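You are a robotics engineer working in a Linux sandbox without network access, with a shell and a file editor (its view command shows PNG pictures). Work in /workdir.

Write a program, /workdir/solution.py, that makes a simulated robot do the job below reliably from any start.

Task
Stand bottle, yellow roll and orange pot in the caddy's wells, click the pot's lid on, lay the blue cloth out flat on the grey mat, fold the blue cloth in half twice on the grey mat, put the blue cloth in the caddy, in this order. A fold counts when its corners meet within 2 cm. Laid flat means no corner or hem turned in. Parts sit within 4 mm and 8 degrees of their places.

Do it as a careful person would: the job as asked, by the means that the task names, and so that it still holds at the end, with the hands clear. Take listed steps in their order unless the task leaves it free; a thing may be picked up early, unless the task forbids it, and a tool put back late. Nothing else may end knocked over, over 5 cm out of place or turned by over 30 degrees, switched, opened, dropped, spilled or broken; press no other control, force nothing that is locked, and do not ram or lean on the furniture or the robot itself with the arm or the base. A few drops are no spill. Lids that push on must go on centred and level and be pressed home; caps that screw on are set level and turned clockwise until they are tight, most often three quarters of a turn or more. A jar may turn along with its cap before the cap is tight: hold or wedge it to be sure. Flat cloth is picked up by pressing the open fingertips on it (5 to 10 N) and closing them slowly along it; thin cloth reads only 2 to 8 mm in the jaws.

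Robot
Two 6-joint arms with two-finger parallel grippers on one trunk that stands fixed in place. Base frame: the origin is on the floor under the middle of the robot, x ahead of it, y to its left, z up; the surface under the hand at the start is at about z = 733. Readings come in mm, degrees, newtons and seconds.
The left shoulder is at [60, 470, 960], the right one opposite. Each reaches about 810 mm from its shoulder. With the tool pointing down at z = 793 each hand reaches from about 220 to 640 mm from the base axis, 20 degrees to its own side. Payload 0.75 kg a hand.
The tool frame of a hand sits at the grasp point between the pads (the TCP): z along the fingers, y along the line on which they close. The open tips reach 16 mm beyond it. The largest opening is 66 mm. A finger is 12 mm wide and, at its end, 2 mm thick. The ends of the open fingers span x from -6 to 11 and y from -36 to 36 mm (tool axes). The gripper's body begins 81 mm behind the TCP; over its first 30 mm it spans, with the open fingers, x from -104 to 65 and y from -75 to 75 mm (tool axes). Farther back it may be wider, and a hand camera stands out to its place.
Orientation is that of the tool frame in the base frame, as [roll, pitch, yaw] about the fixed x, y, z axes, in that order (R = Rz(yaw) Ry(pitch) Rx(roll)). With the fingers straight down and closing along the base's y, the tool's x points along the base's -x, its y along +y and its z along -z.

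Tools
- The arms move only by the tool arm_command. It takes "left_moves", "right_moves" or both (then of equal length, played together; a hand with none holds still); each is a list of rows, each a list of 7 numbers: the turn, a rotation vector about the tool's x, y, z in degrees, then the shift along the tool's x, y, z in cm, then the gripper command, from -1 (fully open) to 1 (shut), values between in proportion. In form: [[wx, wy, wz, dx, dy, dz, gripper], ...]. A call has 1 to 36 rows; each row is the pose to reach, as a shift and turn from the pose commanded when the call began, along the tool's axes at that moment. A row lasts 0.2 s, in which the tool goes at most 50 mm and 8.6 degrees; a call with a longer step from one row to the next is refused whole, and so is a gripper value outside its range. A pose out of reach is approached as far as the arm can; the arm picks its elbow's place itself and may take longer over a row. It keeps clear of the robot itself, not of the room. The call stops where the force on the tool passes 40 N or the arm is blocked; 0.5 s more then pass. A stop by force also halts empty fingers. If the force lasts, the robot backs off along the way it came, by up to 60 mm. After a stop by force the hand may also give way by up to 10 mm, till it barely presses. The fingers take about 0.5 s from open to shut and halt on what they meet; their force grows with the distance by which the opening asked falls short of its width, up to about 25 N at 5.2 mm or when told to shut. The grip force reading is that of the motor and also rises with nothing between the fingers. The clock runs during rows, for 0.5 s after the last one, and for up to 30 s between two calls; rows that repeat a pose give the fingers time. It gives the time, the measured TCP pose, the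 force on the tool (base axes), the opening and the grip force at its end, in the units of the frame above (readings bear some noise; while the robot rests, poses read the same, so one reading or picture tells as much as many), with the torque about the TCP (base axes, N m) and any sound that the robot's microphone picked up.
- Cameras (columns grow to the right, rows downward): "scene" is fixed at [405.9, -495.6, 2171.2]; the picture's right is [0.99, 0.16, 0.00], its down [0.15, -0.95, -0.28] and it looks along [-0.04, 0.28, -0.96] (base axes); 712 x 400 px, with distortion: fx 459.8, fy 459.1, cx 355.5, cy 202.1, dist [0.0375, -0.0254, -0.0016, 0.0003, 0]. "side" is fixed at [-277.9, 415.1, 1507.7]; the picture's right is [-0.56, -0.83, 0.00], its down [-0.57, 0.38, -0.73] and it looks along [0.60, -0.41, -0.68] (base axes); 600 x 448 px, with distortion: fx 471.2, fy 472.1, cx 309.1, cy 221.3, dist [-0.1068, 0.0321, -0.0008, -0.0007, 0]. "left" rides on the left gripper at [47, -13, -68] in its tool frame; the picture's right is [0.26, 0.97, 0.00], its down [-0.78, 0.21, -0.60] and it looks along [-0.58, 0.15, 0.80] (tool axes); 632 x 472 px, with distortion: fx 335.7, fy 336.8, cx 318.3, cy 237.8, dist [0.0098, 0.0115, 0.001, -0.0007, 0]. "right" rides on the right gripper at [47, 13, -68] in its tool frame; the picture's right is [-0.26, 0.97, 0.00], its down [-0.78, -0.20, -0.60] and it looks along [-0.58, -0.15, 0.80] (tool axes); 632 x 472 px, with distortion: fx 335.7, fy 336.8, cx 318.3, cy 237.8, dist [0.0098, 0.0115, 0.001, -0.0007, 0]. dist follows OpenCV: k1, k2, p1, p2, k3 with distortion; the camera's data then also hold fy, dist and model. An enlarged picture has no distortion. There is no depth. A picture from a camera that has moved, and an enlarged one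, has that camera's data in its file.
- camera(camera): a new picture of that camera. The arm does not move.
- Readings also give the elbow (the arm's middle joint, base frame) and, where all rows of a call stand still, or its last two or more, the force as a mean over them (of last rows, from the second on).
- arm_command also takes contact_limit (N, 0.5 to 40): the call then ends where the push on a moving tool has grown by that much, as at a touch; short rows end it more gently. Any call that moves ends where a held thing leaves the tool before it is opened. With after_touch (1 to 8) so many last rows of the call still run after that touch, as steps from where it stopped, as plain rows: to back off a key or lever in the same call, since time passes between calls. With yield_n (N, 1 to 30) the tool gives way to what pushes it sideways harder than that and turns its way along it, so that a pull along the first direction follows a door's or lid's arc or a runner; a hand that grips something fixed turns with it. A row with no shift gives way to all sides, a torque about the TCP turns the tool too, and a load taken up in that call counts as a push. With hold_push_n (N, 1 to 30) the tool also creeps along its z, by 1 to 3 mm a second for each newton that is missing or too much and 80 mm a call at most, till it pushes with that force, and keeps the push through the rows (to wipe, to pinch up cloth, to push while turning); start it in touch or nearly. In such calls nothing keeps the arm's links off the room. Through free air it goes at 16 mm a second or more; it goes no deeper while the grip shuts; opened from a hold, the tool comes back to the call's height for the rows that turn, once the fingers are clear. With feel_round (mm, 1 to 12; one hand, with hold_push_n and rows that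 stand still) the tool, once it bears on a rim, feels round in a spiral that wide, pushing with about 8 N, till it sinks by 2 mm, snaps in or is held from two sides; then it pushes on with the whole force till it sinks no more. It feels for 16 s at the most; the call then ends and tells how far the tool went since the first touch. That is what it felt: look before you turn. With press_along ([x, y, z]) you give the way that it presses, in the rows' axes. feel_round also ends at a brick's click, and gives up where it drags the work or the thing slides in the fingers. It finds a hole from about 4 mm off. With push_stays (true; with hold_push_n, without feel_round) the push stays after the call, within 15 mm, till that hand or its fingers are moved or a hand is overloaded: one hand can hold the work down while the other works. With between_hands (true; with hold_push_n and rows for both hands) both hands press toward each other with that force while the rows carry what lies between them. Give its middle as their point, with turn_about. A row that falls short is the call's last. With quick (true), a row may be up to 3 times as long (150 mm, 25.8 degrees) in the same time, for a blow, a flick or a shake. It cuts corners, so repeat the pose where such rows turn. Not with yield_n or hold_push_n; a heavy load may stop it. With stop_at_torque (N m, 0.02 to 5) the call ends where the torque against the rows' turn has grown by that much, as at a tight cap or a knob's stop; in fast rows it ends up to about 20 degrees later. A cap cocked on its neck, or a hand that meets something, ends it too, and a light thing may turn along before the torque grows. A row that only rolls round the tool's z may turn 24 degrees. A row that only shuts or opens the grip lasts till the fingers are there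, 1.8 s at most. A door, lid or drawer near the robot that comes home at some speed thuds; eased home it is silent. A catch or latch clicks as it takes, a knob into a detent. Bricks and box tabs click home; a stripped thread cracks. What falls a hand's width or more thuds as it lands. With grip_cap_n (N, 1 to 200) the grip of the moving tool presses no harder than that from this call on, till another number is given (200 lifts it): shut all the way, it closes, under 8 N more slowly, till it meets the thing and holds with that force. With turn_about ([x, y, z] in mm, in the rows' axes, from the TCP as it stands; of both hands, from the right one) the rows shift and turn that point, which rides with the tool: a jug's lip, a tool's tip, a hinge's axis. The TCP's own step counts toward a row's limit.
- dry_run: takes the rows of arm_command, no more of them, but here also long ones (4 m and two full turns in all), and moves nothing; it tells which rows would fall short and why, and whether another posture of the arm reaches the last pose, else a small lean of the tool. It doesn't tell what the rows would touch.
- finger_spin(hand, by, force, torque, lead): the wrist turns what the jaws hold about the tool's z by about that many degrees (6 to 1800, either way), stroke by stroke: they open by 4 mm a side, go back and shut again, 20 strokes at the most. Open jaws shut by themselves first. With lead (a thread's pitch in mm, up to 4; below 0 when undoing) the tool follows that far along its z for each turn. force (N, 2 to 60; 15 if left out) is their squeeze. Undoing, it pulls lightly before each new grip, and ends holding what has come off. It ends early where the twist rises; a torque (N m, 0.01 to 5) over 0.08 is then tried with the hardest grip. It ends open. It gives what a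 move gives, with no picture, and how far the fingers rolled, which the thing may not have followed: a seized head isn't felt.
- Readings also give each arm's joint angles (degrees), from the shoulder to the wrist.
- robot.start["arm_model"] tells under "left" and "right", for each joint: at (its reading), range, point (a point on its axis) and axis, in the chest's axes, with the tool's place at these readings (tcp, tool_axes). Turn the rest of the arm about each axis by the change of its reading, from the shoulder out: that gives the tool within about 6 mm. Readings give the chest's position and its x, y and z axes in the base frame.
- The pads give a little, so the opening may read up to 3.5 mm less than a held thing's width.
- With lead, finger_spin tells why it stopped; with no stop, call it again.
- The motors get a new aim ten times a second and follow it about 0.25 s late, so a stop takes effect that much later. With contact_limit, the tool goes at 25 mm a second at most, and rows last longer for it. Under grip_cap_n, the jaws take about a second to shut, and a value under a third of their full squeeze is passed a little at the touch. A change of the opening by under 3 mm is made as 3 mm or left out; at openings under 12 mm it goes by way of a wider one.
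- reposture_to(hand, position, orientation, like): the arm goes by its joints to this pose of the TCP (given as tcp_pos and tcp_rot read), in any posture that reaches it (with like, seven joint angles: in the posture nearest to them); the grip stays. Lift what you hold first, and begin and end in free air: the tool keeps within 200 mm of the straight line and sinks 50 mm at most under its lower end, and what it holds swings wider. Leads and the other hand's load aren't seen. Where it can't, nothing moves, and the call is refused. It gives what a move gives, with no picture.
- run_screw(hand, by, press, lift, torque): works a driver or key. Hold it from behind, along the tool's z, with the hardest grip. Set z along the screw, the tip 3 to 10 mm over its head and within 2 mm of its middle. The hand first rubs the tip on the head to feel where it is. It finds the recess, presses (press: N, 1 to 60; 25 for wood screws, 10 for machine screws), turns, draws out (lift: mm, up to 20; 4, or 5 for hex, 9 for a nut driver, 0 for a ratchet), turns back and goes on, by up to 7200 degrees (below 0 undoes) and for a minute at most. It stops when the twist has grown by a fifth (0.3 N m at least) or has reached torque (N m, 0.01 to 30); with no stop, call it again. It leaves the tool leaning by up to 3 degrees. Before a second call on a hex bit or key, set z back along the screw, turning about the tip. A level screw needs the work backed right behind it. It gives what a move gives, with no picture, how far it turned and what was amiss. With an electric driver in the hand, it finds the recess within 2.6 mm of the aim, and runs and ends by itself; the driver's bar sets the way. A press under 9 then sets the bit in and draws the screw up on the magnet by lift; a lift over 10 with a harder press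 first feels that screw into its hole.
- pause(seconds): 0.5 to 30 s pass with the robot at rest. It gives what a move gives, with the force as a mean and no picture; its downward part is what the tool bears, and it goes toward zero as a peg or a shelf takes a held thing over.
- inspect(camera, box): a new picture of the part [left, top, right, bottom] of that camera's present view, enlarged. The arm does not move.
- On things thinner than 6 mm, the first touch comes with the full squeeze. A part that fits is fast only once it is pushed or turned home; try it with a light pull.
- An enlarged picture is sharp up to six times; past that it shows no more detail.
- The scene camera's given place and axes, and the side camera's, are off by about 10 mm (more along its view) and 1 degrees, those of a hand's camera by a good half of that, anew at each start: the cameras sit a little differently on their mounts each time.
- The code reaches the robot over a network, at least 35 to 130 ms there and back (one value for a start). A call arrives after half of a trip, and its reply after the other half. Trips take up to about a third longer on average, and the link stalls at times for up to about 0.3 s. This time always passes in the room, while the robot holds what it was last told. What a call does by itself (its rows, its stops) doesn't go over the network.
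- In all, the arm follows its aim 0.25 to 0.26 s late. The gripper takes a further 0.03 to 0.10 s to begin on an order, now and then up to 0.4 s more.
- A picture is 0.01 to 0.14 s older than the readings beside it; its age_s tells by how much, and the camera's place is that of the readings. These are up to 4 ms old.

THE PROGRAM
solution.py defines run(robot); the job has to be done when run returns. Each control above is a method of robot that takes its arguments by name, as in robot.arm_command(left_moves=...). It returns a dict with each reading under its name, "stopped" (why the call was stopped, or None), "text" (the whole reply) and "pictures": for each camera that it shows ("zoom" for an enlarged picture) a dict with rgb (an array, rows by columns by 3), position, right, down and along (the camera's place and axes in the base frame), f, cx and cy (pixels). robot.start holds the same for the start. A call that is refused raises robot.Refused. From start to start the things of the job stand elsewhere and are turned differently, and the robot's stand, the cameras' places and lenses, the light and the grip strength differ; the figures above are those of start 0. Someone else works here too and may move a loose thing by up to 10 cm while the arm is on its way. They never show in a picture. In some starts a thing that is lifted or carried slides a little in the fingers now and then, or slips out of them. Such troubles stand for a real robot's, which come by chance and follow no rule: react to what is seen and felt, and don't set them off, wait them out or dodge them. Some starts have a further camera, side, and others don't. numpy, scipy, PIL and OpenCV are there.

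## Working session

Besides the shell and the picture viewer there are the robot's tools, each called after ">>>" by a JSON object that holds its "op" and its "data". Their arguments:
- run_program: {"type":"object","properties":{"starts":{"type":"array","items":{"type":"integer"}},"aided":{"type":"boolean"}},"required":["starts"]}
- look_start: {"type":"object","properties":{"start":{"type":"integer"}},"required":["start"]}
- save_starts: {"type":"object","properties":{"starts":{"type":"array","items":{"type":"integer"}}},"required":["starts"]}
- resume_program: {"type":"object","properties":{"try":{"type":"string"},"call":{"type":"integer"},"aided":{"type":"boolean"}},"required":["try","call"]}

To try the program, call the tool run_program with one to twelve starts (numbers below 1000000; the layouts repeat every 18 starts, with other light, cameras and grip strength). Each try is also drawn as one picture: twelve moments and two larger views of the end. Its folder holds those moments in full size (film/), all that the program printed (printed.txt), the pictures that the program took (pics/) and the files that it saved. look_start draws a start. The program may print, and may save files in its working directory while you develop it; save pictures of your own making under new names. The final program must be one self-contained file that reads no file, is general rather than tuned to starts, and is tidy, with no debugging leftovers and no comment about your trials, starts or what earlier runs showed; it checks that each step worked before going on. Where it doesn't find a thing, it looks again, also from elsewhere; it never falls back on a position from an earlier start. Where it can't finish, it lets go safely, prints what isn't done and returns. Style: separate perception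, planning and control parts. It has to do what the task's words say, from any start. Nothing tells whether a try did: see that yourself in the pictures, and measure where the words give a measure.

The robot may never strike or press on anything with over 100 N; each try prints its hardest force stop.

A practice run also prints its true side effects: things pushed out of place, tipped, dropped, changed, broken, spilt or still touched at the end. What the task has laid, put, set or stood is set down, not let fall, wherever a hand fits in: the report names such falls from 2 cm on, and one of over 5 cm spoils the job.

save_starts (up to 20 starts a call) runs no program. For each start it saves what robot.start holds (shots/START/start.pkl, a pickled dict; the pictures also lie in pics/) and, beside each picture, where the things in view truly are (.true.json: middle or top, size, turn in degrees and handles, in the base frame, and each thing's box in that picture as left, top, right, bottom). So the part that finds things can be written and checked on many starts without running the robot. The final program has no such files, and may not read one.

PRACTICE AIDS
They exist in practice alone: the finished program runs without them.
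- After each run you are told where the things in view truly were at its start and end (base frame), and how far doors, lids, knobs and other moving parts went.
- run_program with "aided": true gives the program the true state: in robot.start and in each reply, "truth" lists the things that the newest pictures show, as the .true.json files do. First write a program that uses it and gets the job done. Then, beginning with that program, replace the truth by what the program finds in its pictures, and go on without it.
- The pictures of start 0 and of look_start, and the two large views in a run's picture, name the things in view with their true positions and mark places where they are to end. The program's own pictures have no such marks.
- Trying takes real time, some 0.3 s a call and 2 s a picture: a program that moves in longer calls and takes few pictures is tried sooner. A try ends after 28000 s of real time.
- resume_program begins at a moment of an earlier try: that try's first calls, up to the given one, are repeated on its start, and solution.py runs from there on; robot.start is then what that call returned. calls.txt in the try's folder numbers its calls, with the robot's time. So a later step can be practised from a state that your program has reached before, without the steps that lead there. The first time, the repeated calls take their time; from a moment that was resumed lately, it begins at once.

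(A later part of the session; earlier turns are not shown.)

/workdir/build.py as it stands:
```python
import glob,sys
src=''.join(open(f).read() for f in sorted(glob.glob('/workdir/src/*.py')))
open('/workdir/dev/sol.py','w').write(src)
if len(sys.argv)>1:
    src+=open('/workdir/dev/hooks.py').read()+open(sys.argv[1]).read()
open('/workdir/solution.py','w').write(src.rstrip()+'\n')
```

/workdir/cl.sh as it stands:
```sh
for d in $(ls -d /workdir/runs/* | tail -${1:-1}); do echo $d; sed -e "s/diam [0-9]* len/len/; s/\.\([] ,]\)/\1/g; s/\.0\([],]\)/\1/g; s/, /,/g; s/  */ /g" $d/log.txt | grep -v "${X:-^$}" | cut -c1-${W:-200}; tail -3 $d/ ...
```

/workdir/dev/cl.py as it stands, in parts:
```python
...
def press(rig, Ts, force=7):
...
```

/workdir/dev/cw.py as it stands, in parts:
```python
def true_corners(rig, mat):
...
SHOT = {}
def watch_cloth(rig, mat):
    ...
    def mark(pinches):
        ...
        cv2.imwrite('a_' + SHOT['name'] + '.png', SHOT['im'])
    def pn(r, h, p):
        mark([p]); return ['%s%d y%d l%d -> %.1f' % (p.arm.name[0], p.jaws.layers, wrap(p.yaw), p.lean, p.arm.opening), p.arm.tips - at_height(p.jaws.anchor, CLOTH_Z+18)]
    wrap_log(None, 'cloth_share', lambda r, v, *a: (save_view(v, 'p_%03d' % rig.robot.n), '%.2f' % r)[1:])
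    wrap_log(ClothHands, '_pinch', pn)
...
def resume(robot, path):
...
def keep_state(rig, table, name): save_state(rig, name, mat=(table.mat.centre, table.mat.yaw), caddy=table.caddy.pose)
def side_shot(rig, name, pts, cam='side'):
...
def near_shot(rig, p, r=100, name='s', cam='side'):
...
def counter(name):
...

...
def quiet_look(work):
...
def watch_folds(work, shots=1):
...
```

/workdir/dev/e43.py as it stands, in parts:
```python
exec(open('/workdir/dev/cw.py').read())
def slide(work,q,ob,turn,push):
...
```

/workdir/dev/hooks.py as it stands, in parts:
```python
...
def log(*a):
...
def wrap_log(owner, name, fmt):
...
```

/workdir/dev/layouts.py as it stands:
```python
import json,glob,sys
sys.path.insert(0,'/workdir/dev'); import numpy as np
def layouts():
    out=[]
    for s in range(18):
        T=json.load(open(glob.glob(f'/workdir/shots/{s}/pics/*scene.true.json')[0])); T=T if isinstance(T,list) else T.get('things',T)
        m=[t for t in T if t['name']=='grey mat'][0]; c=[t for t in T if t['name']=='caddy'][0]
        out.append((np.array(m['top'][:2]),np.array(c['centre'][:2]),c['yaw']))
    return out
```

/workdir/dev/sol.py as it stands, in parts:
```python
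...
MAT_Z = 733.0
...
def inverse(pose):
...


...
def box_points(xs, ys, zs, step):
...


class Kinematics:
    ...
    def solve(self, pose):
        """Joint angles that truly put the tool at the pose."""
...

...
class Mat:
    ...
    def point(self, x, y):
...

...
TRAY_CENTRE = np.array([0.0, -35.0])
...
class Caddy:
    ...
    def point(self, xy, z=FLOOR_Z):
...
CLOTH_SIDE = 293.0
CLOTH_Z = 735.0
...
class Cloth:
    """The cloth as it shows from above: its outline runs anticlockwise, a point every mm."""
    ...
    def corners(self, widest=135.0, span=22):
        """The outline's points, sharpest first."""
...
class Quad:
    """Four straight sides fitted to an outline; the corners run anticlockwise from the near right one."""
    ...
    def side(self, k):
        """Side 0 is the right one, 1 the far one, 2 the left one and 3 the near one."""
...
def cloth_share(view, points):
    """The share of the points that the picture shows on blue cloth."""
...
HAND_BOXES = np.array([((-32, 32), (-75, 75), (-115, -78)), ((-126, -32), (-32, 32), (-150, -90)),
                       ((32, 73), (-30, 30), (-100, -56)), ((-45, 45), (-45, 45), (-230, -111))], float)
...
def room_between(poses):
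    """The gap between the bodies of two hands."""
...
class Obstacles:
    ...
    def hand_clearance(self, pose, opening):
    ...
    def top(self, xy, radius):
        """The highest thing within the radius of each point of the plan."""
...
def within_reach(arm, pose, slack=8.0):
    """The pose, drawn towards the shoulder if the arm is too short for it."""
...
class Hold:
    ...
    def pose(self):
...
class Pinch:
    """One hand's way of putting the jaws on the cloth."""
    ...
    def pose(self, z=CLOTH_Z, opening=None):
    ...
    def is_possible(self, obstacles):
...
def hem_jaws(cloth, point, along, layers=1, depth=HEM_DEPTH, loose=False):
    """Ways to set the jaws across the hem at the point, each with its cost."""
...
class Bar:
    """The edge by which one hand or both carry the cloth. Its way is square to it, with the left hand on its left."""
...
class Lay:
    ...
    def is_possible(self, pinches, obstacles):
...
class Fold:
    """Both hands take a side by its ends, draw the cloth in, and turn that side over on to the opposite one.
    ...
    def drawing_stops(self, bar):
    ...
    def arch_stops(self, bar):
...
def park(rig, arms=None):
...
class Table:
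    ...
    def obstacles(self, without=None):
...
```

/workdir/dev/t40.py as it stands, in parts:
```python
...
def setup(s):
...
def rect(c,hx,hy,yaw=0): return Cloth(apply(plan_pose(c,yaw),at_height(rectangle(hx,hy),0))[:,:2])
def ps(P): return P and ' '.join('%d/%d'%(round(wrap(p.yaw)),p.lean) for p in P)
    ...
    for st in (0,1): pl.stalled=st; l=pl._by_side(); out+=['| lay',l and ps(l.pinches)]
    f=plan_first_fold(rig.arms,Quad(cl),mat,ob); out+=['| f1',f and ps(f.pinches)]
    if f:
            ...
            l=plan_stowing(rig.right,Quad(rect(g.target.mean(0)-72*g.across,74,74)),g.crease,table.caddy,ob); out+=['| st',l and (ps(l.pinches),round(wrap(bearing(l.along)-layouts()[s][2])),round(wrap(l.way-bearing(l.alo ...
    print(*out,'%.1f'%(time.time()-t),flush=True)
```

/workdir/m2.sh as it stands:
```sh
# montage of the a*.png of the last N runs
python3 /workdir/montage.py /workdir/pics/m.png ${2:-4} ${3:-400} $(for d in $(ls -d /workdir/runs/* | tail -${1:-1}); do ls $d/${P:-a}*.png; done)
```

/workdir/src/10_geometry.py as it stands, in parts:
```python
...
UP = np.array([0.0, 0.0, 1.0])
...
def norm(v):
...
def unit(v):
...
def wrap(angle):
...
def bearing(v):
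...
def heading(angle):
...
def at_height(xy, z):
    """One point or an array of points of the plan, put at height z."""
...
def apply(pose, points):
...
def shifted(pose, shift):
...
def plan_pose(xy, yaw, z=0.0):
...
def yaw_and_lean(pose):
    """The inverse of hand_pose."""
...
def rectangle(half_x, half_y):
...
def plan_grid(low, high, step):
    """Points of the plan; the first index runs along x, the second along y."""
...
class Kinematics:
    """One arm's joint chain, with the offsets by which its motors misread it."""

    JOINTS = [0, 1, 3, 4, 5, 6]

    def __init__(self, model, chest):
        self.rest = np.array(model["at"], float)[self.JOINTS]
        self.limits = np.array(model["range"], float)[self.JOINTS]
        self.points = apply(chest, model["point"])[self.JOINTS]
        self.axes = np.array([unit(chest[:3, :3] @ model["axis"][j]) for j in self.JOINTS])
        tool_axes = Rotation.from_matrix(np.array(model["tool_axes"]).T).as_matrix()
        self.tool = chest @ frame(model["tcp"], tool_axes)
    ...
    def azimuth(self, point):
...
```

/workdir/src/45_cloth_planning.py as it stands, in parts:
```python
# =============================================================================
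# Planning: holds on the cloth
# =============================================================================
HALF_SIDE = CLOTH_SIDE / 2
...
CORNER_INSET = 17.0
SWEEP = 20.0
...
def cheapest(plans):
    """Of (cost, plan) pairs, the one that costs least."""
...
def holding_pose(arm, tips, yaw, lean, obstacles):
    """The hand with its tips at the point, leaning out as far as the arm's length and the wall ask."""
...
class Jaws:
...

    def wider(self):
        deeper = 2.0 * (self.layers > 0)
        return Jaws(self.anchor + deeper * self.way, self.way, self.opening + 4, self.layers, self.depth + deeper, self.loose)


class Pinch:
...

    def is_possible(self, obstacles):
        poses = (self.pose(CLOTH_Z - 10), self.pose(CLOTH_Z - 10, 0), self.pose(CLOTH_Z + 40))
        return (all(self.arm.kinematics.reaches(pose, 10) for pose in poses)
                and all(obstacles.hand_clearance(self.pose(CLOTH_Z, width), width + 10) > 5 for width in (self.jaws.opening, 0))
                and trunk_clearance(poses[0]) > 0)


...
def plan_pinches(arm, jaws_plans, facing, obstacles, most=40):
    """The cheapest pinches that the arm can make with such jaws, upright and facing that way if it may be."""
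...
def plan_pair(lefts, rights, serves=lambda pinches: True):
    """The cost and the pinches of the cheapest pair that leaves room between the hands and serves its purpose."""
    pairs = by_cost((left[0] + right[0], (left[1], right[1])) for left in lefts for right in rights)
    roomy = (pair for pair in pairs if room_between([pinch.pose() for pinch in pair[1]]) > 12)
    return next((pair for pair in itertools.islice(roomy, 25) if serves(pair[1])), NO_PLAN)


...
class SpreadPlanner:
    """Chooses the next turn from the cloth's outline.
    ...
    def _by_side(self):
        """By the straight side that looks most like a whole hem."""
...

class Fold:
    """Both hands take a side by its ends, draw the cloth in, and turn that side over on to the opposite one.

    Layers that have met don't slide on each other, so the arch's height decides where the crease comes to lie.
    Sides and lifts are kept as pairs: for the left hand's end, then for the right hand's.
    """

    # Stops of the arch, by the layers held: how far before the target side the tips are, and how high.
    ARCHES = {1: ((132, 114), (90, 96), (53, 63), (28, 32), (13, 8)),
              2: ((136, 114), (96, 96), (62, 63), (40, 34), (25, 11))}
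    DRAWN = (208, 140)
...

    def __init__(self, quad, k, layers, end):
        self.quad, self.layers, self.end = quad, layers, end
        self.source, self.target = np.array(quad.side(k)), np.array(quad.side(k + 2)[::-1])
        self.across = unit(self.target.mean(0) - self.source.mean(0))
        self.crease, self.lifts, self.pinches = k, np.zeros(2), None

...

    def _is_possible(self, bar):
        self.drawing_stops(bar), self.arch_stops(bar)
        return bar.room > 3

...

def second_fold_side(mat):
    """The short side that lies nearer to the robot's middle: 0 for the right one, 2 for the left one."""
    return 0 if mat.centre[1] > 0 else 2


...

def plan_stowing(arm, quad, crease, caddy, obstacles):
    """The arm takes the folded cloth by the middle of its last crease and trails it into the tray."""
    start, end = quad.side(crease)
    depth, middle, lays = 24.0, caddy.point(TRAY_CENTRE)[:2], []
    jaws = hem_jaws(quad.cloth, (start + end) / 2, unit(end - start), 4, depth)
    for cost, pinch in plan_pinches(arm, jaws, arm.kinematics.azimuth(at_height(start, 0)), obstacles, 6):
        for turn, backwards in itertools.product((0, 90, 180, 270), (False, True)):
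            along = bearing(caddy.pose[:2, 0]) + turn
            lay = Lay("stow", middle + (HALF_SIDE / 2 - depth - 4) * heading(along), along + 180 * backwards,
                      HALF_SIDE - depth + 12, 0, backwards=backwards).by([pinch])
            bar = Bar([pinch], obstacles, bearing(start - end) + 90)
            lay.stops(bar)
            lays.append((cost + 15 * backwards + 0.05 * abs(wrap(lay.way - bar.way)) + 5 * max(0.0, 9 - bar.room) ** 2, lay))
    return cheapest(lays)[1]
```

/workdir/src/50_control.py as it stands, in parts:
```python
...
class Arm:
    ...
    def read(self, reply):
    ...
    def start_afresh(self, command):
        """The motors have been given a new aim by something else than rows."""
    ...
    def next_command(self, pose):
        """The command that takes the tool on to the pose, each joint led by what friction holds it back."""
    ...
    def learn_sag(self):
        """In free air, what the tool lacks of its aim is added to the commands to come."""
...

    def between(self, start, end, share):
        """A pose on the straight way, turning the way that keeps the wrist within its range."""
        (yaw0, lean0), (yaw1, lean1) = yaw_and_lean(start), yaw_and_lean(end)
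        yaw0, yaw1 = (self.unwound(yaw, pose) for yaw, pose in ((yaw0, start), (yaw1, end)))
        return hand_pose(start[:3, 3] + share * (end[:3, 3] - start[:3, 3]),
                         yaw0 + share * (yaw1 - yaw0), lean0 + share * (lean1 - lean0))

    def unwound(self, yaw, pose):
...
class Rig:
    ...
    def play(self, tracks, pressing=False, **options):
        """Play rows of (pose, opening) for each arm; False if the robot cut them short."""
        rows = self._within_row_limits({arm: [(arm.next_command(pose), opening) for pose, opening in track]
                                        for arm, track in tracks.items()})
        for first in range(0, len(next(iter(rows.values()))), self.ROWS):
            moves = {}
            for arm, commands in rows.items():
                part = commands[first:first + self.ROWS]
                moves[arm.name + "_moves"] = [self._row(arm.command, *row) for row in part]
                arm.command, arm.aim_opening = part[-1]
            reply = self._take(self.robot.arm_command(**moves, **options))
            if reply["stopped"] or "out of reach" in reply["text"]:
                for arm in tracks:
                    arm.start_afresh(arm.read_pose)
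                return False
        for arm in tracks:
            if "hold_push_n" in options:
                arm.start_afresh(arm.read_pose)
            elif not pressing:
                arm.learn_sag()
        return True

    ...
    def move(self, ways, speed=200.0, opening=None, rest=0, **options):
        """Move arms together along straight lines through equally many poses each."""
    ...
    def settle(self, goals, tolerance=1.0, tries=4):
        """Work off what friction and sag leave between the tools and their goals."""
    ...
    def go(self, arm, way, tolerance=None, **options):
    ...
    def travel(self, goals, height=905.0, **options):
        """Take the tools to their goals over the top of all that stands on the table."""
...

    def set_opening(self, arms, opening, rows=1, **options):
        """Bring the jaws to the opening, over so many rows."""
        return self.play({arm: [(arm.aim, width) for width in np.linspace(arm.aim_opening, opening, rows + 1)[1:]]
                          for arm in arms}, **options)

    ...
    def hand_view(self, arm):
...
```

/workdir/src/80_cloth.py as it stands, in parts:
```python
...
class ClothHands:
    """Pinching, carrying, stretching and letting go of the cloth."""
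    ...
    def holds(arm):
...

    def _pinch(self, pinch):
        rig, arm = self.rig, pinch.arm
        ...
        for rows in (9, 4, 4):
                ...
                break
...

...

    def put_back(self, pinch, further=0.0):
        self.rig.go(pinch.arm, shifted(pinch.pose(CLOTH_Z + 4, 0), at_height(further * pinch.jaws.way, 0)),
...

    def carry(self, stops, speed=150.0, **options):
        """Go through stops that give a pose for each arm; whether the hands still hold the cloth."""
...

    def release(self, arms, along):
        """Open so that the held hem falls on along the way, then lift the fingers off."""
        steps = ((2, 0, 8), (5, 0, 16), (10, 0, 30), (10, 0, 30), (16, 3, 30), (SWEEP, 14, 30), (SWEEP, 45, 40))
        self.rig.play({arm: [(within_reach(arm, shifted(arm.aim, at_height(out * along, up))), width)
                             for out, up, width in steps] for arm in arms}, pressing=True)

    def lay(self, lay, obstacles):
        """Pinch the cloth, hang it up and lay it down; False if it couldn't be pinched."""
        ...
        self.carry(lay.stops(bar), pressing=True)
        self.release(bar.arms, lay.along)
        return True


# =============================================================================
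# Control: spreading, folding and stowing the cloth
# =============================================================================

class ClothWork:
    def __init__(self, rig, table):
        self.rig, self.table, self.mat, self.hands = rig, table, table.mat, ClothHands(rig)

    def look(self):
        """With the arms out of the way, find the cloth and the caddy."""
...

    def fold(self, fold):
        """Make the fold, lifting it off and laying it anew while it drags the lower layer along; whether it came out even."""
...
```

```bash
cd /workdir && X="LOOK 576" bash cl.sh 1; bash m2.sh 1 5 340
```

```text
/workdir/runs/056_start2
 ._pinch l1 y-85 l4 -> 1.9 [-3.1 5.8 -9 ]
 ._pinch r1 y94 l4 -> 2.2 [ -2.9 -4.8 -10.9]
LOOK 593 0.98 spread 0.99 len [293 293 294 289] skew 2 blunt [0.6 7.5 2.7 3.9] wav 3.6 c [-20 20]
end 0 [[313,-104],[605,-92],[600,200],[306,185]]
 ._pinch l1 y-88 l4 -> 1.4 [-1.8 7 -9.6]
 phases [[2,1,15],[-2,0,15],[0,0,15],[-1,-1,7],[-1,0,0],[5,-7,1],[-1,7,8]]
 pinched [[308,-96,740],[595,-87,744],[601,201,736],[320,184,749]]
 ._pinch r1 y91 l4 -> 1.5 [ -2.3 -6 -11.7]
 phases [[0,-1,15],[-1,-2,15],[1,1,16],[0,0,16],[-1,1,6],[-1,0,0],[0,6,0],[-2,-6,6]]
 pinched [[324,-90,751],[591,-88,743],[601,200,736],[320,185,750]]
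LOOK 613 0.77 spread 0.39 len [115 295 114 291] skew 4 blunt [ 0.1 8.2 4.9 -0 ] wav 3.0 c [-64 24] gaps [243 383 263 285 357 255] [[266,-91,884],[465,-87,744],[467,197,736],[258,171,879]]
 aim [[3,2],[-1,6]] -> [[469,196],[469,-92]]
 ._follow 616 [[-1.5,0.5],[-6.25,-2]] lifts [0 0] tgt [[468,197],[463,-90]] tips [[440,174,764],[439,-85,763]]
 ._follow 619 [[0.5,0.5],[0,0]] lifts [0 0] tgt [[468,197],[463,-90]] tips [[453,175,741],[447,-83,740]]
LOOK 623 0.51 spread 0.50 len [147 293 144 300] skew 3 blunt [1.5 5.1 2.1 0.1] wav 3.7 c [-79 26] gaps [ 7 285 278 289 282 10] [[466,-86,746],[466,-90,740],[470,198,736],[464,191,741]]
saved fold1 at call 623 real 104
down [(array([0.9,0.4,0.9]),array([-1.1, 1.5, 4.4])),(array([4.5,3.9,2.6]),array([-2.5,-2.9, 2.8]))]
 down [[468,-84,745],[467,-88,740],[471,199,736],[465,192,742]]
room 0.0
slid True [(array([0.7,1.9,1.5]),array([-1.9, 2.6, 5.8])),(array([-2.3,-0.8, 3.2]),array([-3.4,-3.8, 4.3]))]
 slid [[571,-25,745],[573,-29,740],[375,188,736],[375,178,742]]
room 0.0
slid True [(array([-3.9, 0.1, 1.2]),array([-2.3, 4.1, 3.3])),(array([ 7.2,-1.3, 4.1]),array([1.2,2.8,0.3]))]
 slid [[596,58,745],[599,57,739],[308,84,736],[315,76,742]]
LOOK 641 0.51 spread 0.51 len [298 146 294 145] skew 2 blunt [0.9 2 2.9 1.2] wav 2.1 c [-28 -28] gaps [ 7 289 282 291 285 11] [[594,57,745],[597,56,739],[307,86,736],[313,78,741]]
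True
 ._pinch l2 y-94 l32 -> 2.7 [ 0.6 7.4 -13.3]
 phases [[2,0,16],[-2,0,16],[0,1,15],[0,-1,16],[-1,0,7],[1,-1,4],[5,-16,4],[2,7,5]]
 pinched [[592,61,745],[594,60,740],[328,81,747],[329,82,748]]
 .cloth_share 0.00
 [text] 660 ['right hand out of reach,approached as far as the arm can: row 7 (row 7: joint 6 at its end (1 is at the shoulder); short by 1.0 mm and 0.0 degrees)']
 [text] 662 ['stopped in row 4 (right hand): the held thing left the tool; the commanded pose is now the measured one']
 ._pinch r2 y85 l36 -> 0.0 [ 25.3 -19.3 -7.8]
 phases [[1,2,17],[0,1,16],[-1,-1,5],[4,8,3],[-18,12,3],[-22,13,3],[25,-19,10]]
 pinched [[586,47,745],[589,46,739],[327,72,761],[328,73,762]]
 [text] 668 ['right hand out of reach,approached as far as the arm can: row 7 (row 7: joint 6 at its end (1 is at the shoulder); short by 0.0 mm and 0.0 degrees)']
 [text] 669 ['right hand out of reach,approached as far as the arm can: row 1 (row 1: joint 6 at its end (1 is at the shoulder); short by 1.0 mm and 0.0 degrees)']
 [text] 670 ['right hand out of reach,approached as far as the arm can: row 1 (row 1: joint 6 at its end (1 is at the shoulder); short by 1.0 mm and 0.0 degrees)']
 ._pinch r2 y85 l36 -> 3.7 [-29.2 9.8 -13.6]
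 phases [[0,-1,12],[0,0,16],[1,1,8],[5,13,4],[-21,28,3],[-21,28,3],[-21,28,3],[-27,10,4]]
 pinched [[558,32,744],[560,30,739],[327,71,762],[328,72,763]]
LOOK 674 0.31 spread 0.18 len [114 148 101 130] skew 11 blunt [7.2 3.7 2.9 0.4] wav 7.7 c [-69 -41] gaps [ 5 231 230 235 235 2] [[450,56,744],[452,55,739],[267,75,883],[268,76,884]]
 aim [[-17,-13],[5,-13]] -> [[456,58],[470,-88]]
 ._follow 677 [[-3.5,-9],[0,-4]] lifts [0 0] tgt [[453,48],[469,-84]] tips [[409,47,762],[427,-70,769]]
 ._follow 680 [[19,-18.5],[6,15.5]] lifts [0 0] tgt [[474,32],[477,-99]] tips [[422,35,743],[445,-82,747]]
 ._follow 684 [[-6.5,0.5],[2.5,5]] lifts [7.5 7.5] tgt [[468,33],[480,-104]] tips [[425,21,763],[439,-97,771]]
 ._follow 687 [[14.75,-11.5],[9.5,4.5]] lifts [7.5 7.5] tgt [[483,22],[490,-107]] tips [[436,18,742],[456,-100,746]]
 ._follow 691 [[-7,10.5],[7.5,-2]] lifts [14.8 14.8] tgt [[476,33],[497,-105]] tips [[434,10,765],[449,-107,774]]
 ._follow 694 [[1.5,6],[4,-2.5]] lifts [14.8 14.8] tgt [[477,39],[501,-102]] tips [[446,17,742],[472,-99,746]]
 ._follow 698 [[-3,4],[-0.5,-7]] lifts [16.4 16.4] tgt [[473,42],[499,-95]] tips [[432,28,766],[457,-88,774]]
 ._follow 701 [[-5,-2],[3.5,2]] lifts [16.4 16.4] tgt [[468,39],[503,-96]] tips [[443,28,742],[473,-88,746]]
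LOOK 705 0.21 spread 0.20 len [121 159 118 148] skew 10 blunt [ 6.5 17.1 2.1 9.4] wav 12.1 c [-23 -50] gaps [ 3 60 54 62 56 7] [[501,54,739],[501,55,736],[460,14,757],[462,21,757]]
```

View /workdir/pics/m.png

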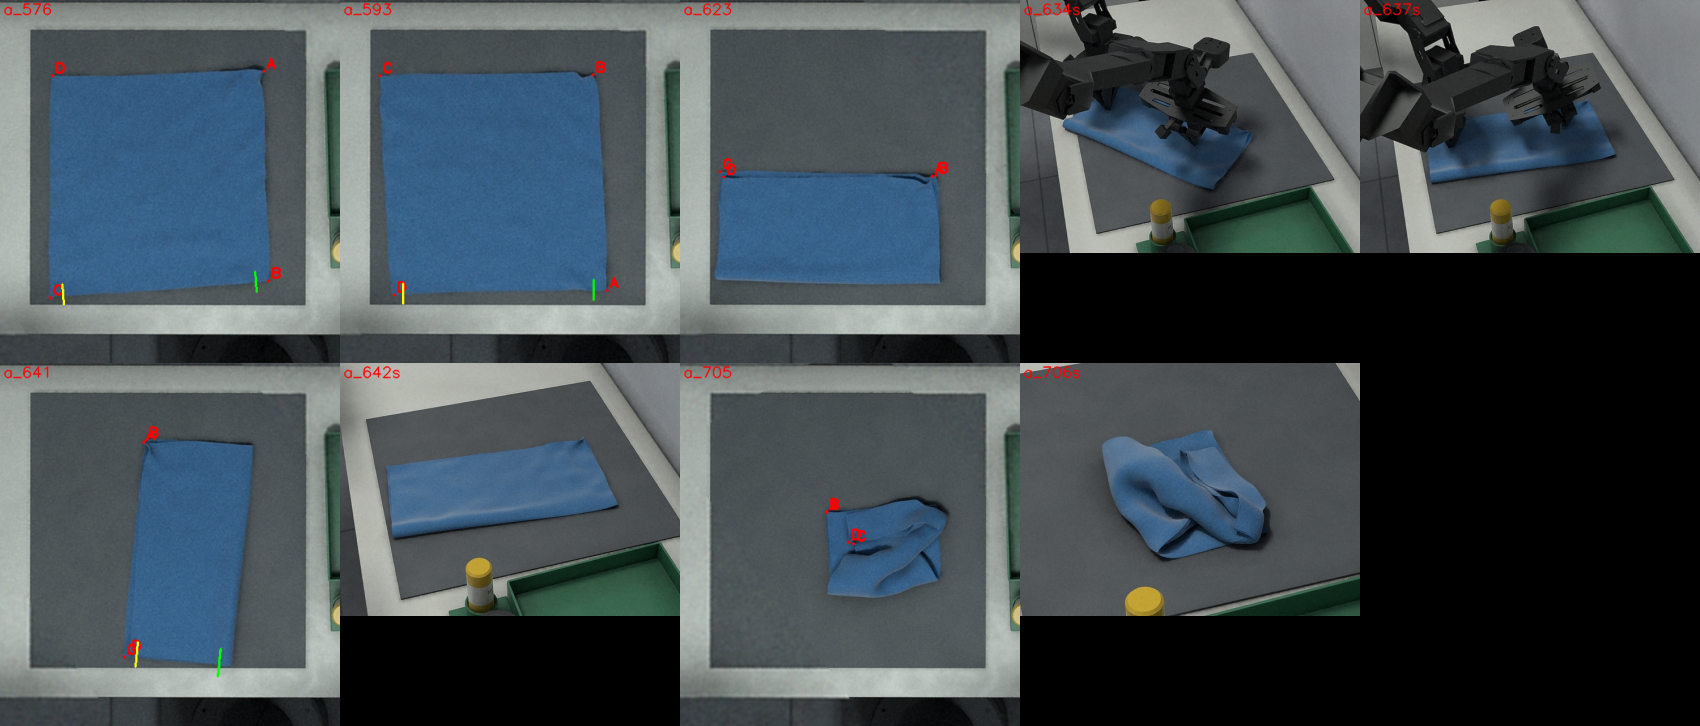

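```bash
cd /workdir && python3 build.py && cd dev && cat > t43.py <<'EOF'
from t40 import *
rig,mat,table=setup(2); ob=table.obstacles()
q=Quad(rect((450,10),146.5,73))
for l in (8,12,16,20,24):
    P=[Pinch(a,hem_jaws(q.cloth,c+17*i,i,2,20)[0][1],bearing(i),l) for a,c,i in zip(rig.arms,q.side(3),(np.array([0,-1.]),np.array([0,1.])))]
    f=Fold(q,3,2,0); f.target=f.target+(-130,0); b=Bar(P,ob); f.drawing_stops(b); r1=b.room; f.arch_stops(b)
    print(l,[p.is_possible(ob) for p in P],room_between([p.pose() for p in P]),r1,b.room)
print(HAND_BOXES)
EOF
python3 t43.py; sed -n '/^def hand_pose/,/^def pose_gap/p;/def reaches/,/def azimuth/p' ../src/10_geometry.py
```

```text
8 [np.True_, np.True_] 0.0 16.12259706848049 16.122597068480413
12 [np.True_, np.True_] 0.0 10.772286956172188 10.77228695617216
16 [np.True_, np.True_] 0.0 10.772287030418045 10.772287030418045
20 [np.True_, np.True_] 0.0 16.1225971520403 16.1225971520403
24 [np.True_, np.True_] 0.0 16.122597179893674 16.122597179893656
[[[ -32.   32.]
  [ -75.   75.]
  [-115.  -78.]]

 [[-126.  -32.]
  [ -32.   32.]
  [-150.  -90.]]

 [[  32.   73.]
  [ -30.   30.]
  [-100.  -56.]]

 [[ -45.   45.]
  [ -45.   45.]
  [-230. -111.]]]
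def hand_pose(position, yaw, lean=(0.0, 0.0)):
    """Fingers down and turned by yaw, then swung by |lean| degrees to point along lean."""
    return frame(position, rotation([lean[1], -lean[0], 0.0]) @ rotation(yaw * UP) @ FINGERS_DOWN)


def yaw_and_lean(pose):
    """The inverse of hand_pose."""
    along = pose[:3, 2]
    lean = unit(along[:2]) * math.degrees(math.atan2(norm(along[:2]), -along[2]))
    level = rotation([lean[1], -lean[0], 0.0]).T @ pose[:3, :3]
    return bearing(-level[:2, 0]), lean


def pose_gap(a, b):
    def reaches(self, pose, slack=10.0):
        if self.slack(pose) < slack:
            return False
        joints = self.solve(pose) - self.joint_offsets
        return bool(np.all(joints > self.limits[:, 0] + 4) and np.all(joints < self.limits[:, 1] - 4))

    def azimuth(self, point):
```

```bash
cd /workdir/dev && cat > t43.py <<'EOF'
from t40 import *
rig,mat,table=setup(2); ob=table.obstacles(); print(rig.left.kinematics.limits.tolist())
for cx,cy in ((437,0),(450,10),(497,-10)):
  q=Quad(rect((cx,cy),146.5,73))
  for l in (8,12,16,20):
    P=[Pinch(a,hem_jaws(q.cloth,c+17*i,i,2,20)[0][1],bearing(-i),-l) for a,c,i in zip(rig.arms,q.side(3),(np.array([0,-1.]),np.array([0,1.])))]
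    f=Fold(q,3,2,0); f.target=f.target+(-130,0); b=Bar(P,ob); f.drawing_stops(b); r1=b.room; f.arch_stops(b)
    print(l,[bool(p.is_possible(ob)) for p in P],'%.0f %.0f %.0f'%(room_between([p.pose() for p in P]),r1,b.room),P[0].arm.kinematics.solve(P[0].pose()),P[0].arm.kinematics.solve(P[0].pose(opening=0)),P[0].arm.kinematics.solve(f.drawing_stops(b)[1][rig.left]))
p=Pinch(rig.right,hem_jaws(q.cloth,np.array([310,-50]),np.array([0,1.]),2,20)[0][1],85,36); print(rig.right.kinematics.solve(p.pose(opening=0)))
EOF
python3 t43.py
```

```text
[[-175.0, 175.0], [-104.0, 70.0], [2.0, 178.0], [-175.0, 175.0], [-105.0, 126.0], [-175.0, 175.0]]
8 [True, True] 0 9 9 [ 60.  38.  98.  -0.  35. 151.] [ 62.  37. 100. -15.  31. 164.] [ 62.  16. 104.  10.  46. 146.]
12 [True, True] 1 9 9 [ 59.  36. 101.   4.  30. 146.] [ 61.  36. 103. -13.  25. 162.] [ 62.  16. 104.  10.  46. 146.]
16 [True, True] 13 9 9 [ 58.  35. 105.  10.  24. 139.] [ 60.  35. 106. -10.  19. 159.] [ 62.  16. 104.  10.  46. 146.]
20 [True, True] 25 22 15 [ 57.  35. 108.  20.  20. 129.] [ 59.  34. 109.  -4.  13. 153.] [ 61.  15. 108.  15.  41. 142.]
8 [True, True] 0 9 9 [ 58.  37.  98.   0.  35. 148.] [ 60.  37. 100. -15.  30. 162.] [ 60.  16. 105.  11.  46. 143.]
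12 [True, True] 1 9 9 [ 57.  36. 102.   5.  30. 143.] [ 59.  36. 104. -12.  24. 159.] [ 60.  16. 105.  11.  46. 143.]
16 [True, True] 13 9 9 [ 56.  35. 105.  12.  24. 136.] [ 58.  35. 107.  -8.  18. 155.] [ 60.  16. 105.  11.  46. 143.]
20 [True, True] 25 22 10 [ 55.  34. 108.  22.  20. 125.] [ 57.  34. 110.   1.  12. 146.] [ 59.  14. 108.  16.  41. 139.]
8 [True, False] 0 9 9 [ 55.  43.  86.   1.  41. 144.] [ 56.  43.  88. -11.  35. 154.] [ 56.  23.  94.  12.  51. 140.]
12 [True, False] 1 9 9 [ 54.  42.  90.   6.  36. 140.] [ 55.  41.  92.  -8.  30. 151.] [ 56.  23.  94.  12.  51. 140.]
16 [True, False] 13 9 9 [ 53.  41.  93.  11.  31. 134.] [ 54.  40.  95.  -3.  24. 146.] [ 56.  23.  94.  12.  51. 140.]
20 [True, False] 25 22 22 [ 52.  40.  96.  19.  27. 125.] [ 53.  39.  98.   5.  19. 138.] [ 55.  21.  97.  16.  46. 135.]
[ 57.  35. 119. -24. -14.  -3.]
```

```bash
cd /workdir && python3 - <<'EOF'
p='src/10_geometry.py'; s=open(p).read()
s=s.replace("return bool(np.all(joints > self.limits[:, 0] + 4) and np.all(joints < self.limits[:, 1] - 4))",
 "within_limits = np.all(joints > self.limits[:, 0] + 4) and np.all(joints < self.limits[:, 1] - 4)\n        return bool(within_limits and joints[4] > self.LEAST_WRIST_BEND)")
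s=s.replace("    JOINTS = ","    LEAST_WRIST_BEND = 10.0\n    JOINTS = ")
open(p,'w').write(s)
p='src/50_control.py'; s=open(p).read()
s=s.replace('''        for arm in tracks:
            if "hold_push_n" in options:
                arm.start_afresh(arm.read_pose)
            elif not pressing:
                arm.learn_sag()
        return True
''','''        if not pressing and "hold_push_n" not in options:
            for arm in tracks:
                arm.learn_sag()
        return True
''').replace('''    def between(self, start, end, share):''','''    def forget_creep(self):
        """In free air again, after the tool has crept on by itself to keep up a push."""
        self.aim, self.bias = self.pose, np.zeros(6)
        self.command = self.next_command(self.aim)

    def between(self, start, end, share):''').replace('''    def set_opening(self''','''    def touch_down(self, poses, push):
        """Set the fingertips on the work where the poses have them, and press."""
        hover = {arm: shifted(pose, 16 * UP) for arm, pose in poses.items()}
        self.move(hover, rest=1)
        self.settle(hover, 1.5)
        self.move({arm: shifted(pose, 5 * UP) for arm, pose in poses.items()}, speed=40, pressing=True)
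        self.play({arm: [(arm.aim, arm.aim_opening)] * 8 for arm in poses}, hold_push_n=push)

    def lift_off(self, poses):
        """End a push by going to the poses."""
        self.move(poses, speed=60, rest=1, pressing=True)
        for arm in poses:
            arm.forget_creep()

    def set_opening(self''')
open(p,'w').write(s)

p='src/80_cloth.py'; s=open(p).read()
a=s.index('    def _pinch(self'); b=s.index('    def put_back')
s=s[:a]+'''    def _pinch(self, pinches):
        rig = self.rig
        rig.play({p.arm: [(p.arm.aim, p.jaws.opening)] for p in pinches})
        rig.touch_down({p.arm: p.pose() for p in pinches}, self.PRESS)
        for rows in (9, 4, 4):
            tracks = {p.arm: [(p.closing_pose(width), width) for width in np.linspace(p.arm.opening, 0, rows + 1)[1:]]
                      for p in pinches}
            if rig.play(tracks, hold_push_n=self.PRESS):
                break
        rig.lift_off({p.arm: p.pose(CLOTH_Z + 32, 0) for p in pinches})

    def _left_behind(self, pinch):
        """Whether a lower layer still lies where the jaws have swept the hem away."""
        return pinch.jaws.loose and cloth_share(self.rig.hand_view(pinch.arm), pinch.jaws.swept()) > 0.4

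    def pinch(self, pinches, attempts=3):
        """Take hold with each hand; where one of them can't, all let go."""
        self.rig.travel({p.arm: p.pose(CLOTH_Z + 40) for p in pinches}, height=880, opening=pinches[0].jaws.opening)
        for _ in range(attempts):
            empty = [p for p in pinches if not self.holds(p.arm)]
            self._pinch(empty)
            for p in empty:
                if not self.holds(p.arm):
                    p.jaws = p.jaws.wider()
                elif self._left_behind(p):
                    self.put_back(p, 8.0)
            if all(self.holds(p.arm) for p in pinches):
                return True
        for p in pinches:
            if self.holds(p.arm):
                self.put_back(p)
        return False

'''+s[b:]
s=s.replace('''        self.release(bar.arms, lay.along)
        return True
''','''        self.release(bar.arms, lay.along)
        return True

    def turn(self, turn):
        """Slide the cloth round under the shut fingertips."""
        rig, shares = self.rig, np.linspace(0, 1, 25)
        rig.travel(turn.poses(0, CLOTH_Z + 40), height=880, opening=0)
        rig.touch_down(turn.poses(0, CLOTH_Z + 2), 3.0)
        stops = [turn.poses(share, CLOTH_Z + 7) for share in shares[1:]]
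        rig.play({arm: [(stop[arm], 0) for stop in stops] for arm in stops[0]}, hold_push_n=3.0)
        rig.lift_off({arm: shifted(arm.aim, 50 * UP) for arm in stops[0]})
''')
open(p,'w').write(s)

p='src/45_cloth_planning.py'; s=open(p).read()
s=s.replace('''    def wider(self):''','''    def swept(self):
        """Points of the mat that the closing jaws clear of cloth."""
        patch = plan_grid((3, -7), (self.depth - 8, 7), 1.0).reshape(-1, 2)
        return apply(plan_pose(self.edge, bearing(self.way), CLOTH_Z), at_height(patch, 0))

    def wider(self):''').replace('''    def is_possible(self, obstacles):
        poses = (self.pose(''','''    def closing_pose(self, opening):
        """The pose to aim at while pressing and closing: a pressing arm gives way along its reach and its lean."""
        drift = 6 * heading(self.arm.kinematics.azimuth(at_height(self.jaws.anchor, 0))) + 0.3 * self.lean * heading(self.yaw)
        closed = np.clip(2.5 - 2.5 * opening / self.jaws.opening, 0, 1)
        return shifted(self.pose(CLOTH_Z + 5, opening), at_height(-closed * drift, 0))

    def is_possible(self, obstacles):
        poses = (self.pose(''')
s=s.replace("room_between([pinch.pose() for pinch in pair[1]]) > 12","room_between([pinch.pose() for pinch in pair[1]]) > 10")
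a=s.index('    def __init__(self, quad, k, layers, end):'); b=s.index('    def _is_possible(self, bar):')
s=s[:a]+'''    def __init__(self, quad, layers, end, mat):
        self.quad, self.layers, self.end = quad, layers, end
        self.source, self.target = np.array(quad.side(3)), np.array(quad.side(1)[::-1])
        self.across = unit(self.target.mean(0) - self.source.mean(0))
        self.target += self.across * (near_edge(mat) + 10 + HALF_SIDE - self.target[:, 0].mean())
        self.lifts, self.pinches = np.zeros(2), None

    def plan(self, arms, obstacles):
        """Choose the pinches, the hands of the second fold with their slim sides together; whether there are any."""
        along, choices, second = unit(self.source[1] - self.source[0]), [], self.layers == 2
        for end, (arm, corner, inward) in enumerate(zip(arms, self.source, (along, -along))):
            jaws = hem_jaws(self.quad.cloth, corner + CORNER_INSET * inward, inward, self.layers,
                            self.DEPTHS[self.layers], second and end == self.end)
            choices.append(plan_pinches(arm, jaws, bearing(inward) + 180 * second, obstacles))
        self.pinches = plan_pair(*choices, lambda pinches: self._is_possible(Bar(pinches, obstacles)))[1]
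        return self.pinches is not None

'''+s[b:]
s=s.replace('''class Fold:
    """Both hands take a side by its ends, draw the cloth in, and turn that side over on to the opposite one.
''','''def near_edge(mat):
    """How near to the robot cloth may lie on the mat with room for the hands before it."""
    return max(mat.centre[0] - 165, 295)


class Fold:
    """Both hands take the near side by its ends, draw the cloth in, and turn that side over on to the far one.
''')
a=s.index('def second_fold_side'); b=s.index('''# =============================================================================
# Planning: laying the folded''')
s=s[:a]+'''def uncovered_end(quad):
    """The end, 0 for left and 1 for right, at which a skew cloth's near half falls short of its far half."""
    near_right, far_right, far_left, near_left = quad.corners
    return int(norm(far_left - near_right) < norm(far_right - near_left))


class Turn:
    """Both hands slide the half-folded cloth a quarter round, which brings the given end of it before the robot."""

    def __init__(self, arms, quad, end, goal, obstacles):
        self.arms, self.obstacles = arms, obstacles
        self.start, self.goal, self.yaws = quad.corners.mean(0), goal, (0, 0)
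        self.yaw = bearing(quad.corners[0] - quad.corners[3]) + 90
        self.angle = (-93 if end else 93) - self.yaw
        self.spots = (75, -105) if end else (105, -75)

    def poses(self, share, z):
        yaw, middle = self.yaw + share * self.angle, self.start + share * (self.goal - self.start)
        poses = {}
        for arm, spot, turn in zip(self.arms, self.spots, self.yaws):
            tips = at_height(middle + spot * (1 + 0.02 * share) * heading(yaw + 90), z)
            poses[arm] = holding_pose(arm, tips, yaw + turn, 8 * heading(arm.kinematics.azimuth(tips)), self.obstacles)
        return poses

    def _cost(self, yaws):
        self.yaws = yaws
        stops = [self.poses(share, CLOTH_Z) for share in np.linspace(0, 1, 5)]
        room = min(min(room_between(list(stop.values())), *(self.obstacles.hand_clearance(pose, 0) for pose in stop.values()),
                       *map(trunk_clearance, stop.values())) for stop in stops)
        wound = [np.array([arm.unwound(yaw_and_lean(stop[arm])[0], stop[arm]) for stop in stops]) for arm in self.arms]
        lean = max(norm(yaw_and_lean(pose)[1]) for stop in stops for pose in stop.values())
        return np.inf if room < 5 or np.abs(np.diff(wound)).max() > 90 else lean - min(room, 25)

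    def plan(self):
        """Choose how the hands stand to the cloth; whether they can make the turn."""
        cost, self.yaws = cheapest((self._cost(yaws), yaws) for yaws in itertools.product(range(0, 360, 90), repeat=2))
        return cost < np.inf


def plan_turn(arms, quad, end, mat, obstacles):
    """A turn to the place nearest to the robot's middle that leaves room for the second fold."""
    def serves(middle):
        strip = Cloth(middle + rectangle(HALF_SIDE, HALF_SIDE / 2))
        return Fold(Quad(strip), 2, 0, mat).plan(arms, obstacles)

    for y in (0, 15, 30, 45, 60, -15):
        goal = np.array([near_edge(mat) + HALF_SIDE + 5, y])
        turn = Turn(arms, quad, end, goal, obstacles)
        if abs(y - mat.centre[1]) < 95 and serves(goal - (0, 12)) and turn.plan():
            return turn
    return None


'''+s[b:]
s=s.replace("def plan_stowing(arm, quad, crease, caddy, obstacles):","def plan_stowing(arm, quad, caddy, obstacles):").replace("start, end = quad.side(crease)","start, end = quad.side(3)")
open(p,'w').write(s)
p='dev/cw.py'; s=open(p).read()
s=s.replace('''    def pn(r, h, p):
        mark([p]); return ['%s%d y%d l%d -> %.1f' % (p.arm.name[0], p.jaws.layers, wrap(p.yaw), p.lean, p.arm.opening), p.arm.tips - at_height(p.jaws.anchor, CLOTH_Z+18)]
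''','''    def pn(r, h, ps):
        mark(ps); return ['%s%d y%d l%d -> %.1f %s' % (p.arm.name[0], p.jaws.layers, wrap(p.yaw), p.lean, p.arm.opening, (p.arm.tips - at_height(p.jaws.anchor, CLOTH_Z)).round()) for p in ps]
''')
open(p,'w').write(s)
EOF
python3 build.py; cd dev; python3 - <<'EOF'
s=open('t40.py').read(); a=s.index("    f=plan_first_fold"); b=s.index("    print(*out")
s=s[:a]+'''    f=Fold(Quad(cl),1,0,mat); f.plan(rig.arms,ob); out+=['| f1',ps(f.pinches)]
    for end in (0,1):
        tn=plan_turn(rig.arms,Quad(rect(f.target.mean(0)+(-72,0),72,146.5)),end,mat,ob); out+=['| t',tn and (int(tn.goal[1]),tn.yaws,round(tn._cost(tn.yaws)))]
        if tn: ok=tn
    g=Fold(Quad(rect(ok.goal,146.5,73)),2,0,mat); g.plan(rig.arms,ob); out+=['| f2',ps(g.pinches)]
    l=plan_stowing(rig.right,Quad(rect(g.target.mean(0)-72*g.across,74,74)),table.caddy,ob); out+=['| st',l and (ps(l.pinches),round(wrap(bearing(l.along)-layouts()[s][2])),round(wrap(l.way-bearing(l.along))))]
'''+s[b:]
open('t40.py','w').write(s)
EOF
(python3 t40.py 0 1 2 3 4 5 6 7 8 > /tmp/o1 2>&1 &) ; python3 t40.py 9 10 11 12 13 14 15 16 17 2>&1 | cut -d'|' -f1,4-; sleep 5; cut -d'|' -f1,4- /tmp/o1
```

```text
9 [475.  29.] | f1 -90/0 90/4 | t (0, (0, 270), 13) | t (0, (90, 180), 13) | f2 90/-20 -120/-20 | st ('90/0', -180, 0) 4.3
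10 [425. -21.] | f1 -90/0 90/4 | t (0, (180, 270), 9) | t (0, (90, 0), 9) | f2 90/-16 -90/-16 | st ('90/-12', -90, 0) 2.7
11 [475.  29.] | f1 -90/0 90/4 | t (0, (180, 270), 13) | t (0, (90, 0), 13) | f2 90/-16 -90/-16 | st ('90/8', -180, -180) 3.1
12 [425. -21.] | f1 -90/0 90/4 | t (0, (0, 270), 9) | t (0, (90, 0), 9) | f2 90/-16 -90/-16 | st ('90/8', -180, -180) 3.2
13 [475. -21.] | f1 -90/0 90/4 | t (0, (0, 270), 13) | t (0, (90, 0), 13) | f2 90/-16 -90/-16 | st ('90/0', 0, 0) 2.8
14 [475.  29.] | f1 -90/0 90/4 | t (0, (0, 270), 13) | t (0, (90, 0), 13) | f2 90/-16 -90/-16 | st ('90/-12', -180, -180) 3.3
15 [475.  29.] | f1 -90/0 90/4 | t (0, (0, 270), 13) | t (0, (90, 0), 13) | f2 90/-16 -90/-16 | st ('90/-12', 0, 0) 2.6
16 [525. -21.] | f1 -90/0 90/4 | t None | t (45, (90, 180), 12) | f2 90/-16 -90/-16 | st ('90/4', -180, 0) 6.8
17 [475.  29.] | f1 -90/0 90/4 | t (0, (180, 270), 13) | t (0, (90, 0), 13) | f2 90/-16 -90/-16 | st ('90/0', -90, 0) 2.9
0 [425.  29.] | f1 -90/0 90/4 | t (0, (180, 270), 9) | t (0, (90, 0), 9) | f2 90/-16 -90/-16 | st ('90/0', -180, 0) 3.4
1 [475.  29.] | f1 -90/0 90/4 | t (0, (0, 270), 13) | t (0, (90, 0), 13) | f2 90/-16 -90/-16 | st ('90/-12', 0, 0) 2.6
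2 [475.  29.] | f1 -90/0 90/4 | t (0, (0, 270), 13) | t (0, (90, 0), 13) | f2 90/-16 -90/-16 | st ('90/-12', 0, 0) 2.8
3 [475.  29.] | f1 -90/0 90/4 | t (0, (180, 270), 13) | t (0, (90, 180), 13) | f2 90/-16 -90/-16 | st ('90/0', -90, 0) 2.8
4 [425. -71.] | f1 -90/0 90/4 | t (0, (180, 270), 9) | t (0, (90, 180), 9) | f2 90/-16 -90/-16 | st ('90/-12', -90, 0) 2.9
5 [475.  29.] | f1 -90/0 90/4 | t (0, (0, 270), 13) | t (0, (90, 0), 13) | f2 90/-16 -90/-16 | st ('90/0', 0, 0) 3.2
6 [475.  29.] | f1 -90/0 90/4 | t (0, (180, 270), 13) | t (0, (90, 180), 13) | f2 90/-16 -90/-16 | st ('90/0', 180, 0) 3.2
7 [475.  29.] | f1 -90/0 90/4 | t (0, (0, 270), 13) | t (0, (90, 0), 13) | f2 90/-16 -90/-16 | st ('90/0', 90, 0) 3.7
8 [475.  29.] | f1 -90/0 90/4 | t (0, (0, 270), 13) | t (0, (90, 0), 13) | f2 90/-16 -90/-16 | st ('90/-12', 0, 0) 2.9
```

```bash
cd /workdir && python3 - <<'EOF'
p='src/45_cloth_planning.py'; s=open(p).read()
s=s.replace("patch = plan_grid((3, -7), (self.depth - 8, 7), 1.0).reshape(-1, 2)","patch = plan_grid((2, -22), (self.depth - 10, 22), 1.0).reshape(-1, 2)")
s=s.replace("        self.spots = (75, -105) if end else (105, -75)\n","        far = np.clip(550 - goal[0], 35, 75)\n        self.spots = (far, far / 2 - 142) if end else (142 - far / 2, -far)\n")
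s=s.replace('''def uncovered_end(quad):''','''def is_folded(quad, sides):
    """Whether the outline is that of even layers with such a length along x and along y."""
    excess = quad.lengths - np.tile(sides, 2)
    return -9 < excess.min() and excess.max() < 11 and quad.blunt.max() < 13 and quad.waviness < 10 and quad.skew < 8


def uncovered_end(quad):''')
open(p,'w').write(s)
p='src/80_cloth.py'; s=open(p).read()
s=s.replace('''    def turn(self, turn):''','''    def stow(self, lay, obstacles):
        """Pinch the folded cloth, carry it over all that stands in the caddy and lay it down; whether it stayed in the hand."""
        if not self.pinch(lay.pinches):
            return False
        bar = Bar(lay.pinches, obstacles, lay.first_way)
        high = obstacles.top(np.linspace(bar.middle, lay.start, 12), 100).max() + lay.drop + 25
        held = self.carry([bar.poses(bar.middle + 40 * heading(bar.way + 180), MAT_Z + 60, bar.way), bar.poses(bar.middle, high, bar.way),
                           bar.poses(lay.start, high, lay.way)], speed=120)
        if held:
            self.carry(lay.stops(bar), speed=80, pressing=True)
        self.release(bar.arms, lay.along, 8.0)
        return held

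    def turn(self, turn):''')
s=s.replace('''    def release(self, arms, along):
        """Open so that the held hem falls on along the way, then lift the fingers off."""
        steps = ((2, 0, 8), (5, 0, 16), (10, 0, 30), (10, 0, 30), (16, 3, 30), (SWEEP, 14, 30), (SWEEP, 45, 40))
        self.rig.play({arm: [(within_reach(arm, shifted(arm.aim, at_height(out * along, up))), width)
''','''    def release(self, arms, along, sweep=SWEEP):
        """Open so that the held hem falls on along the way, then lift the fingers off."""
        steps = ((0.1, 0, 8), (0.25, 0, 16), (0.5, 0, 30), (0.5, 0, 30), (0.8, 3, 30), (1, 14, 30), (1, 45, 40))
        self.rig.play({arm: [(within_reach(arm, shifted(arm.aim, at_height(out * sweep * along, up))), width)
''')
s=s.replace("    def fold(self, fold):","    def _fold(self, fold):")
s+='''
    def _folded(self, sides):
        quad = Quad(self.look())
        return quad if is_folded(quad, sides) else None

    def fold_twice(self, quad):
        """Fold the flat cloth in half, turn it and fold it again; the outline of the folded cloth if all came out even."""
        arms, end = self.rig.arms, uncovered_end(quad)
        first = Fold(quad, 1, end, self.mat)
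        quad = first.plan(arms, self.table.obstacles()) and self._fold(first) and self._folded((HALF_SIDE, CLOTH_SIDE))
        turn = quad and plan_turn(arms, quad, end, self.mat, self.table.obstacles())
        if not turn:
            return None
        self.hands.turn(turn)
        quad = self._folded((CLOTH_SIDE, HALF_SIDE))
        second = quad and Fold(quad, 2, end, self.mat)
        if not (second and second.plan(arms, self.table.obstacles()) and self._fold(second)):
            return None
        return self._folded((HALF_SIDE, HALF_SIDE))

    def stow(self, quad):
        obstacles = self.table.obstacles()
        lay = plan_stowing(self.rig.right, quad, self.table.caddy, obstacles)
        return bool(lay) and self.hands.stow(lay, obstacles)
'''
open(p,'w').write(s)
p='src/45_cloth_planning.py'; s=open(p).read()
s=s.replace('''            bar = Bar([pinch], obstacles, bearing(start - end) + 90)
''','''            lay.first_way = bearing(start - end) + 90
            bar = Bar([pinch], obstacles, lay.first_way)
''')
open(p,'w').write(s)
EOF
cat > dev/e44.py <<'EOF'
exec(open('/workdir/dev/cw.py').read())
def tray_shot(work,tag='t'):
    rig=work.rig; c=work.table.caddy.point(TRAY_CENTRE); P=box_points((c[0]-130,c[0]+130),(c[1]-130,c[1]+130),(735,770),1000)
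    side_shot(rig,tag,P,'scene'); C=true_corners(rig,work.mat)[0]; log('TRAY',np.array([norm(a-b) for a, b in itertools.combinations(C, 2)]).round(),(apply(inverse(work.table.caddy.pose),C)-(0,-35,0)).round().tolist()); side_shot(rig,tag+'s',P)
def run(robot):
    rig,mat,table,work=resume(robot,'/workdir/runs/035_start2/flat.pkl'); watch_folds(work,0); ob=table.obstacles()
    pl=SpreadPlanner(rig.arms,mat); pl.cloth,pl.obstacles=quiet_look(work).cloth,ob; pl.stalled=counter('e44')%2; work.hands.lay(pl._by_side(),ob)
    q=Quad(work.look()); SHOT['folding']=1; log('end',uncovered_end(q))
    wrap_log(None,'is_folded',lambda r,*a:None if r else ('REJECTED',)); old=is_folded; globals()['is_folded']=lambda *a:old(*a) or True
    q=work.fold_twice(q) or Quad(work.look()); near_shot(rig,at_height(q.cloth.centre,745),110); keep_state(rig,table,'fold2')
    rel=ClothHands.release
    def release(h,*a): tray_shot(work,'r'); rel(h,*a)
    ClothHands.release=release
    if q.cloth.spread<.35: work.stow(q); park(rig); tray_shot(work)
EOF
python3 build.py dev/e44.py; echo 1 > dev/e44.count
```

```text
(no output)
```

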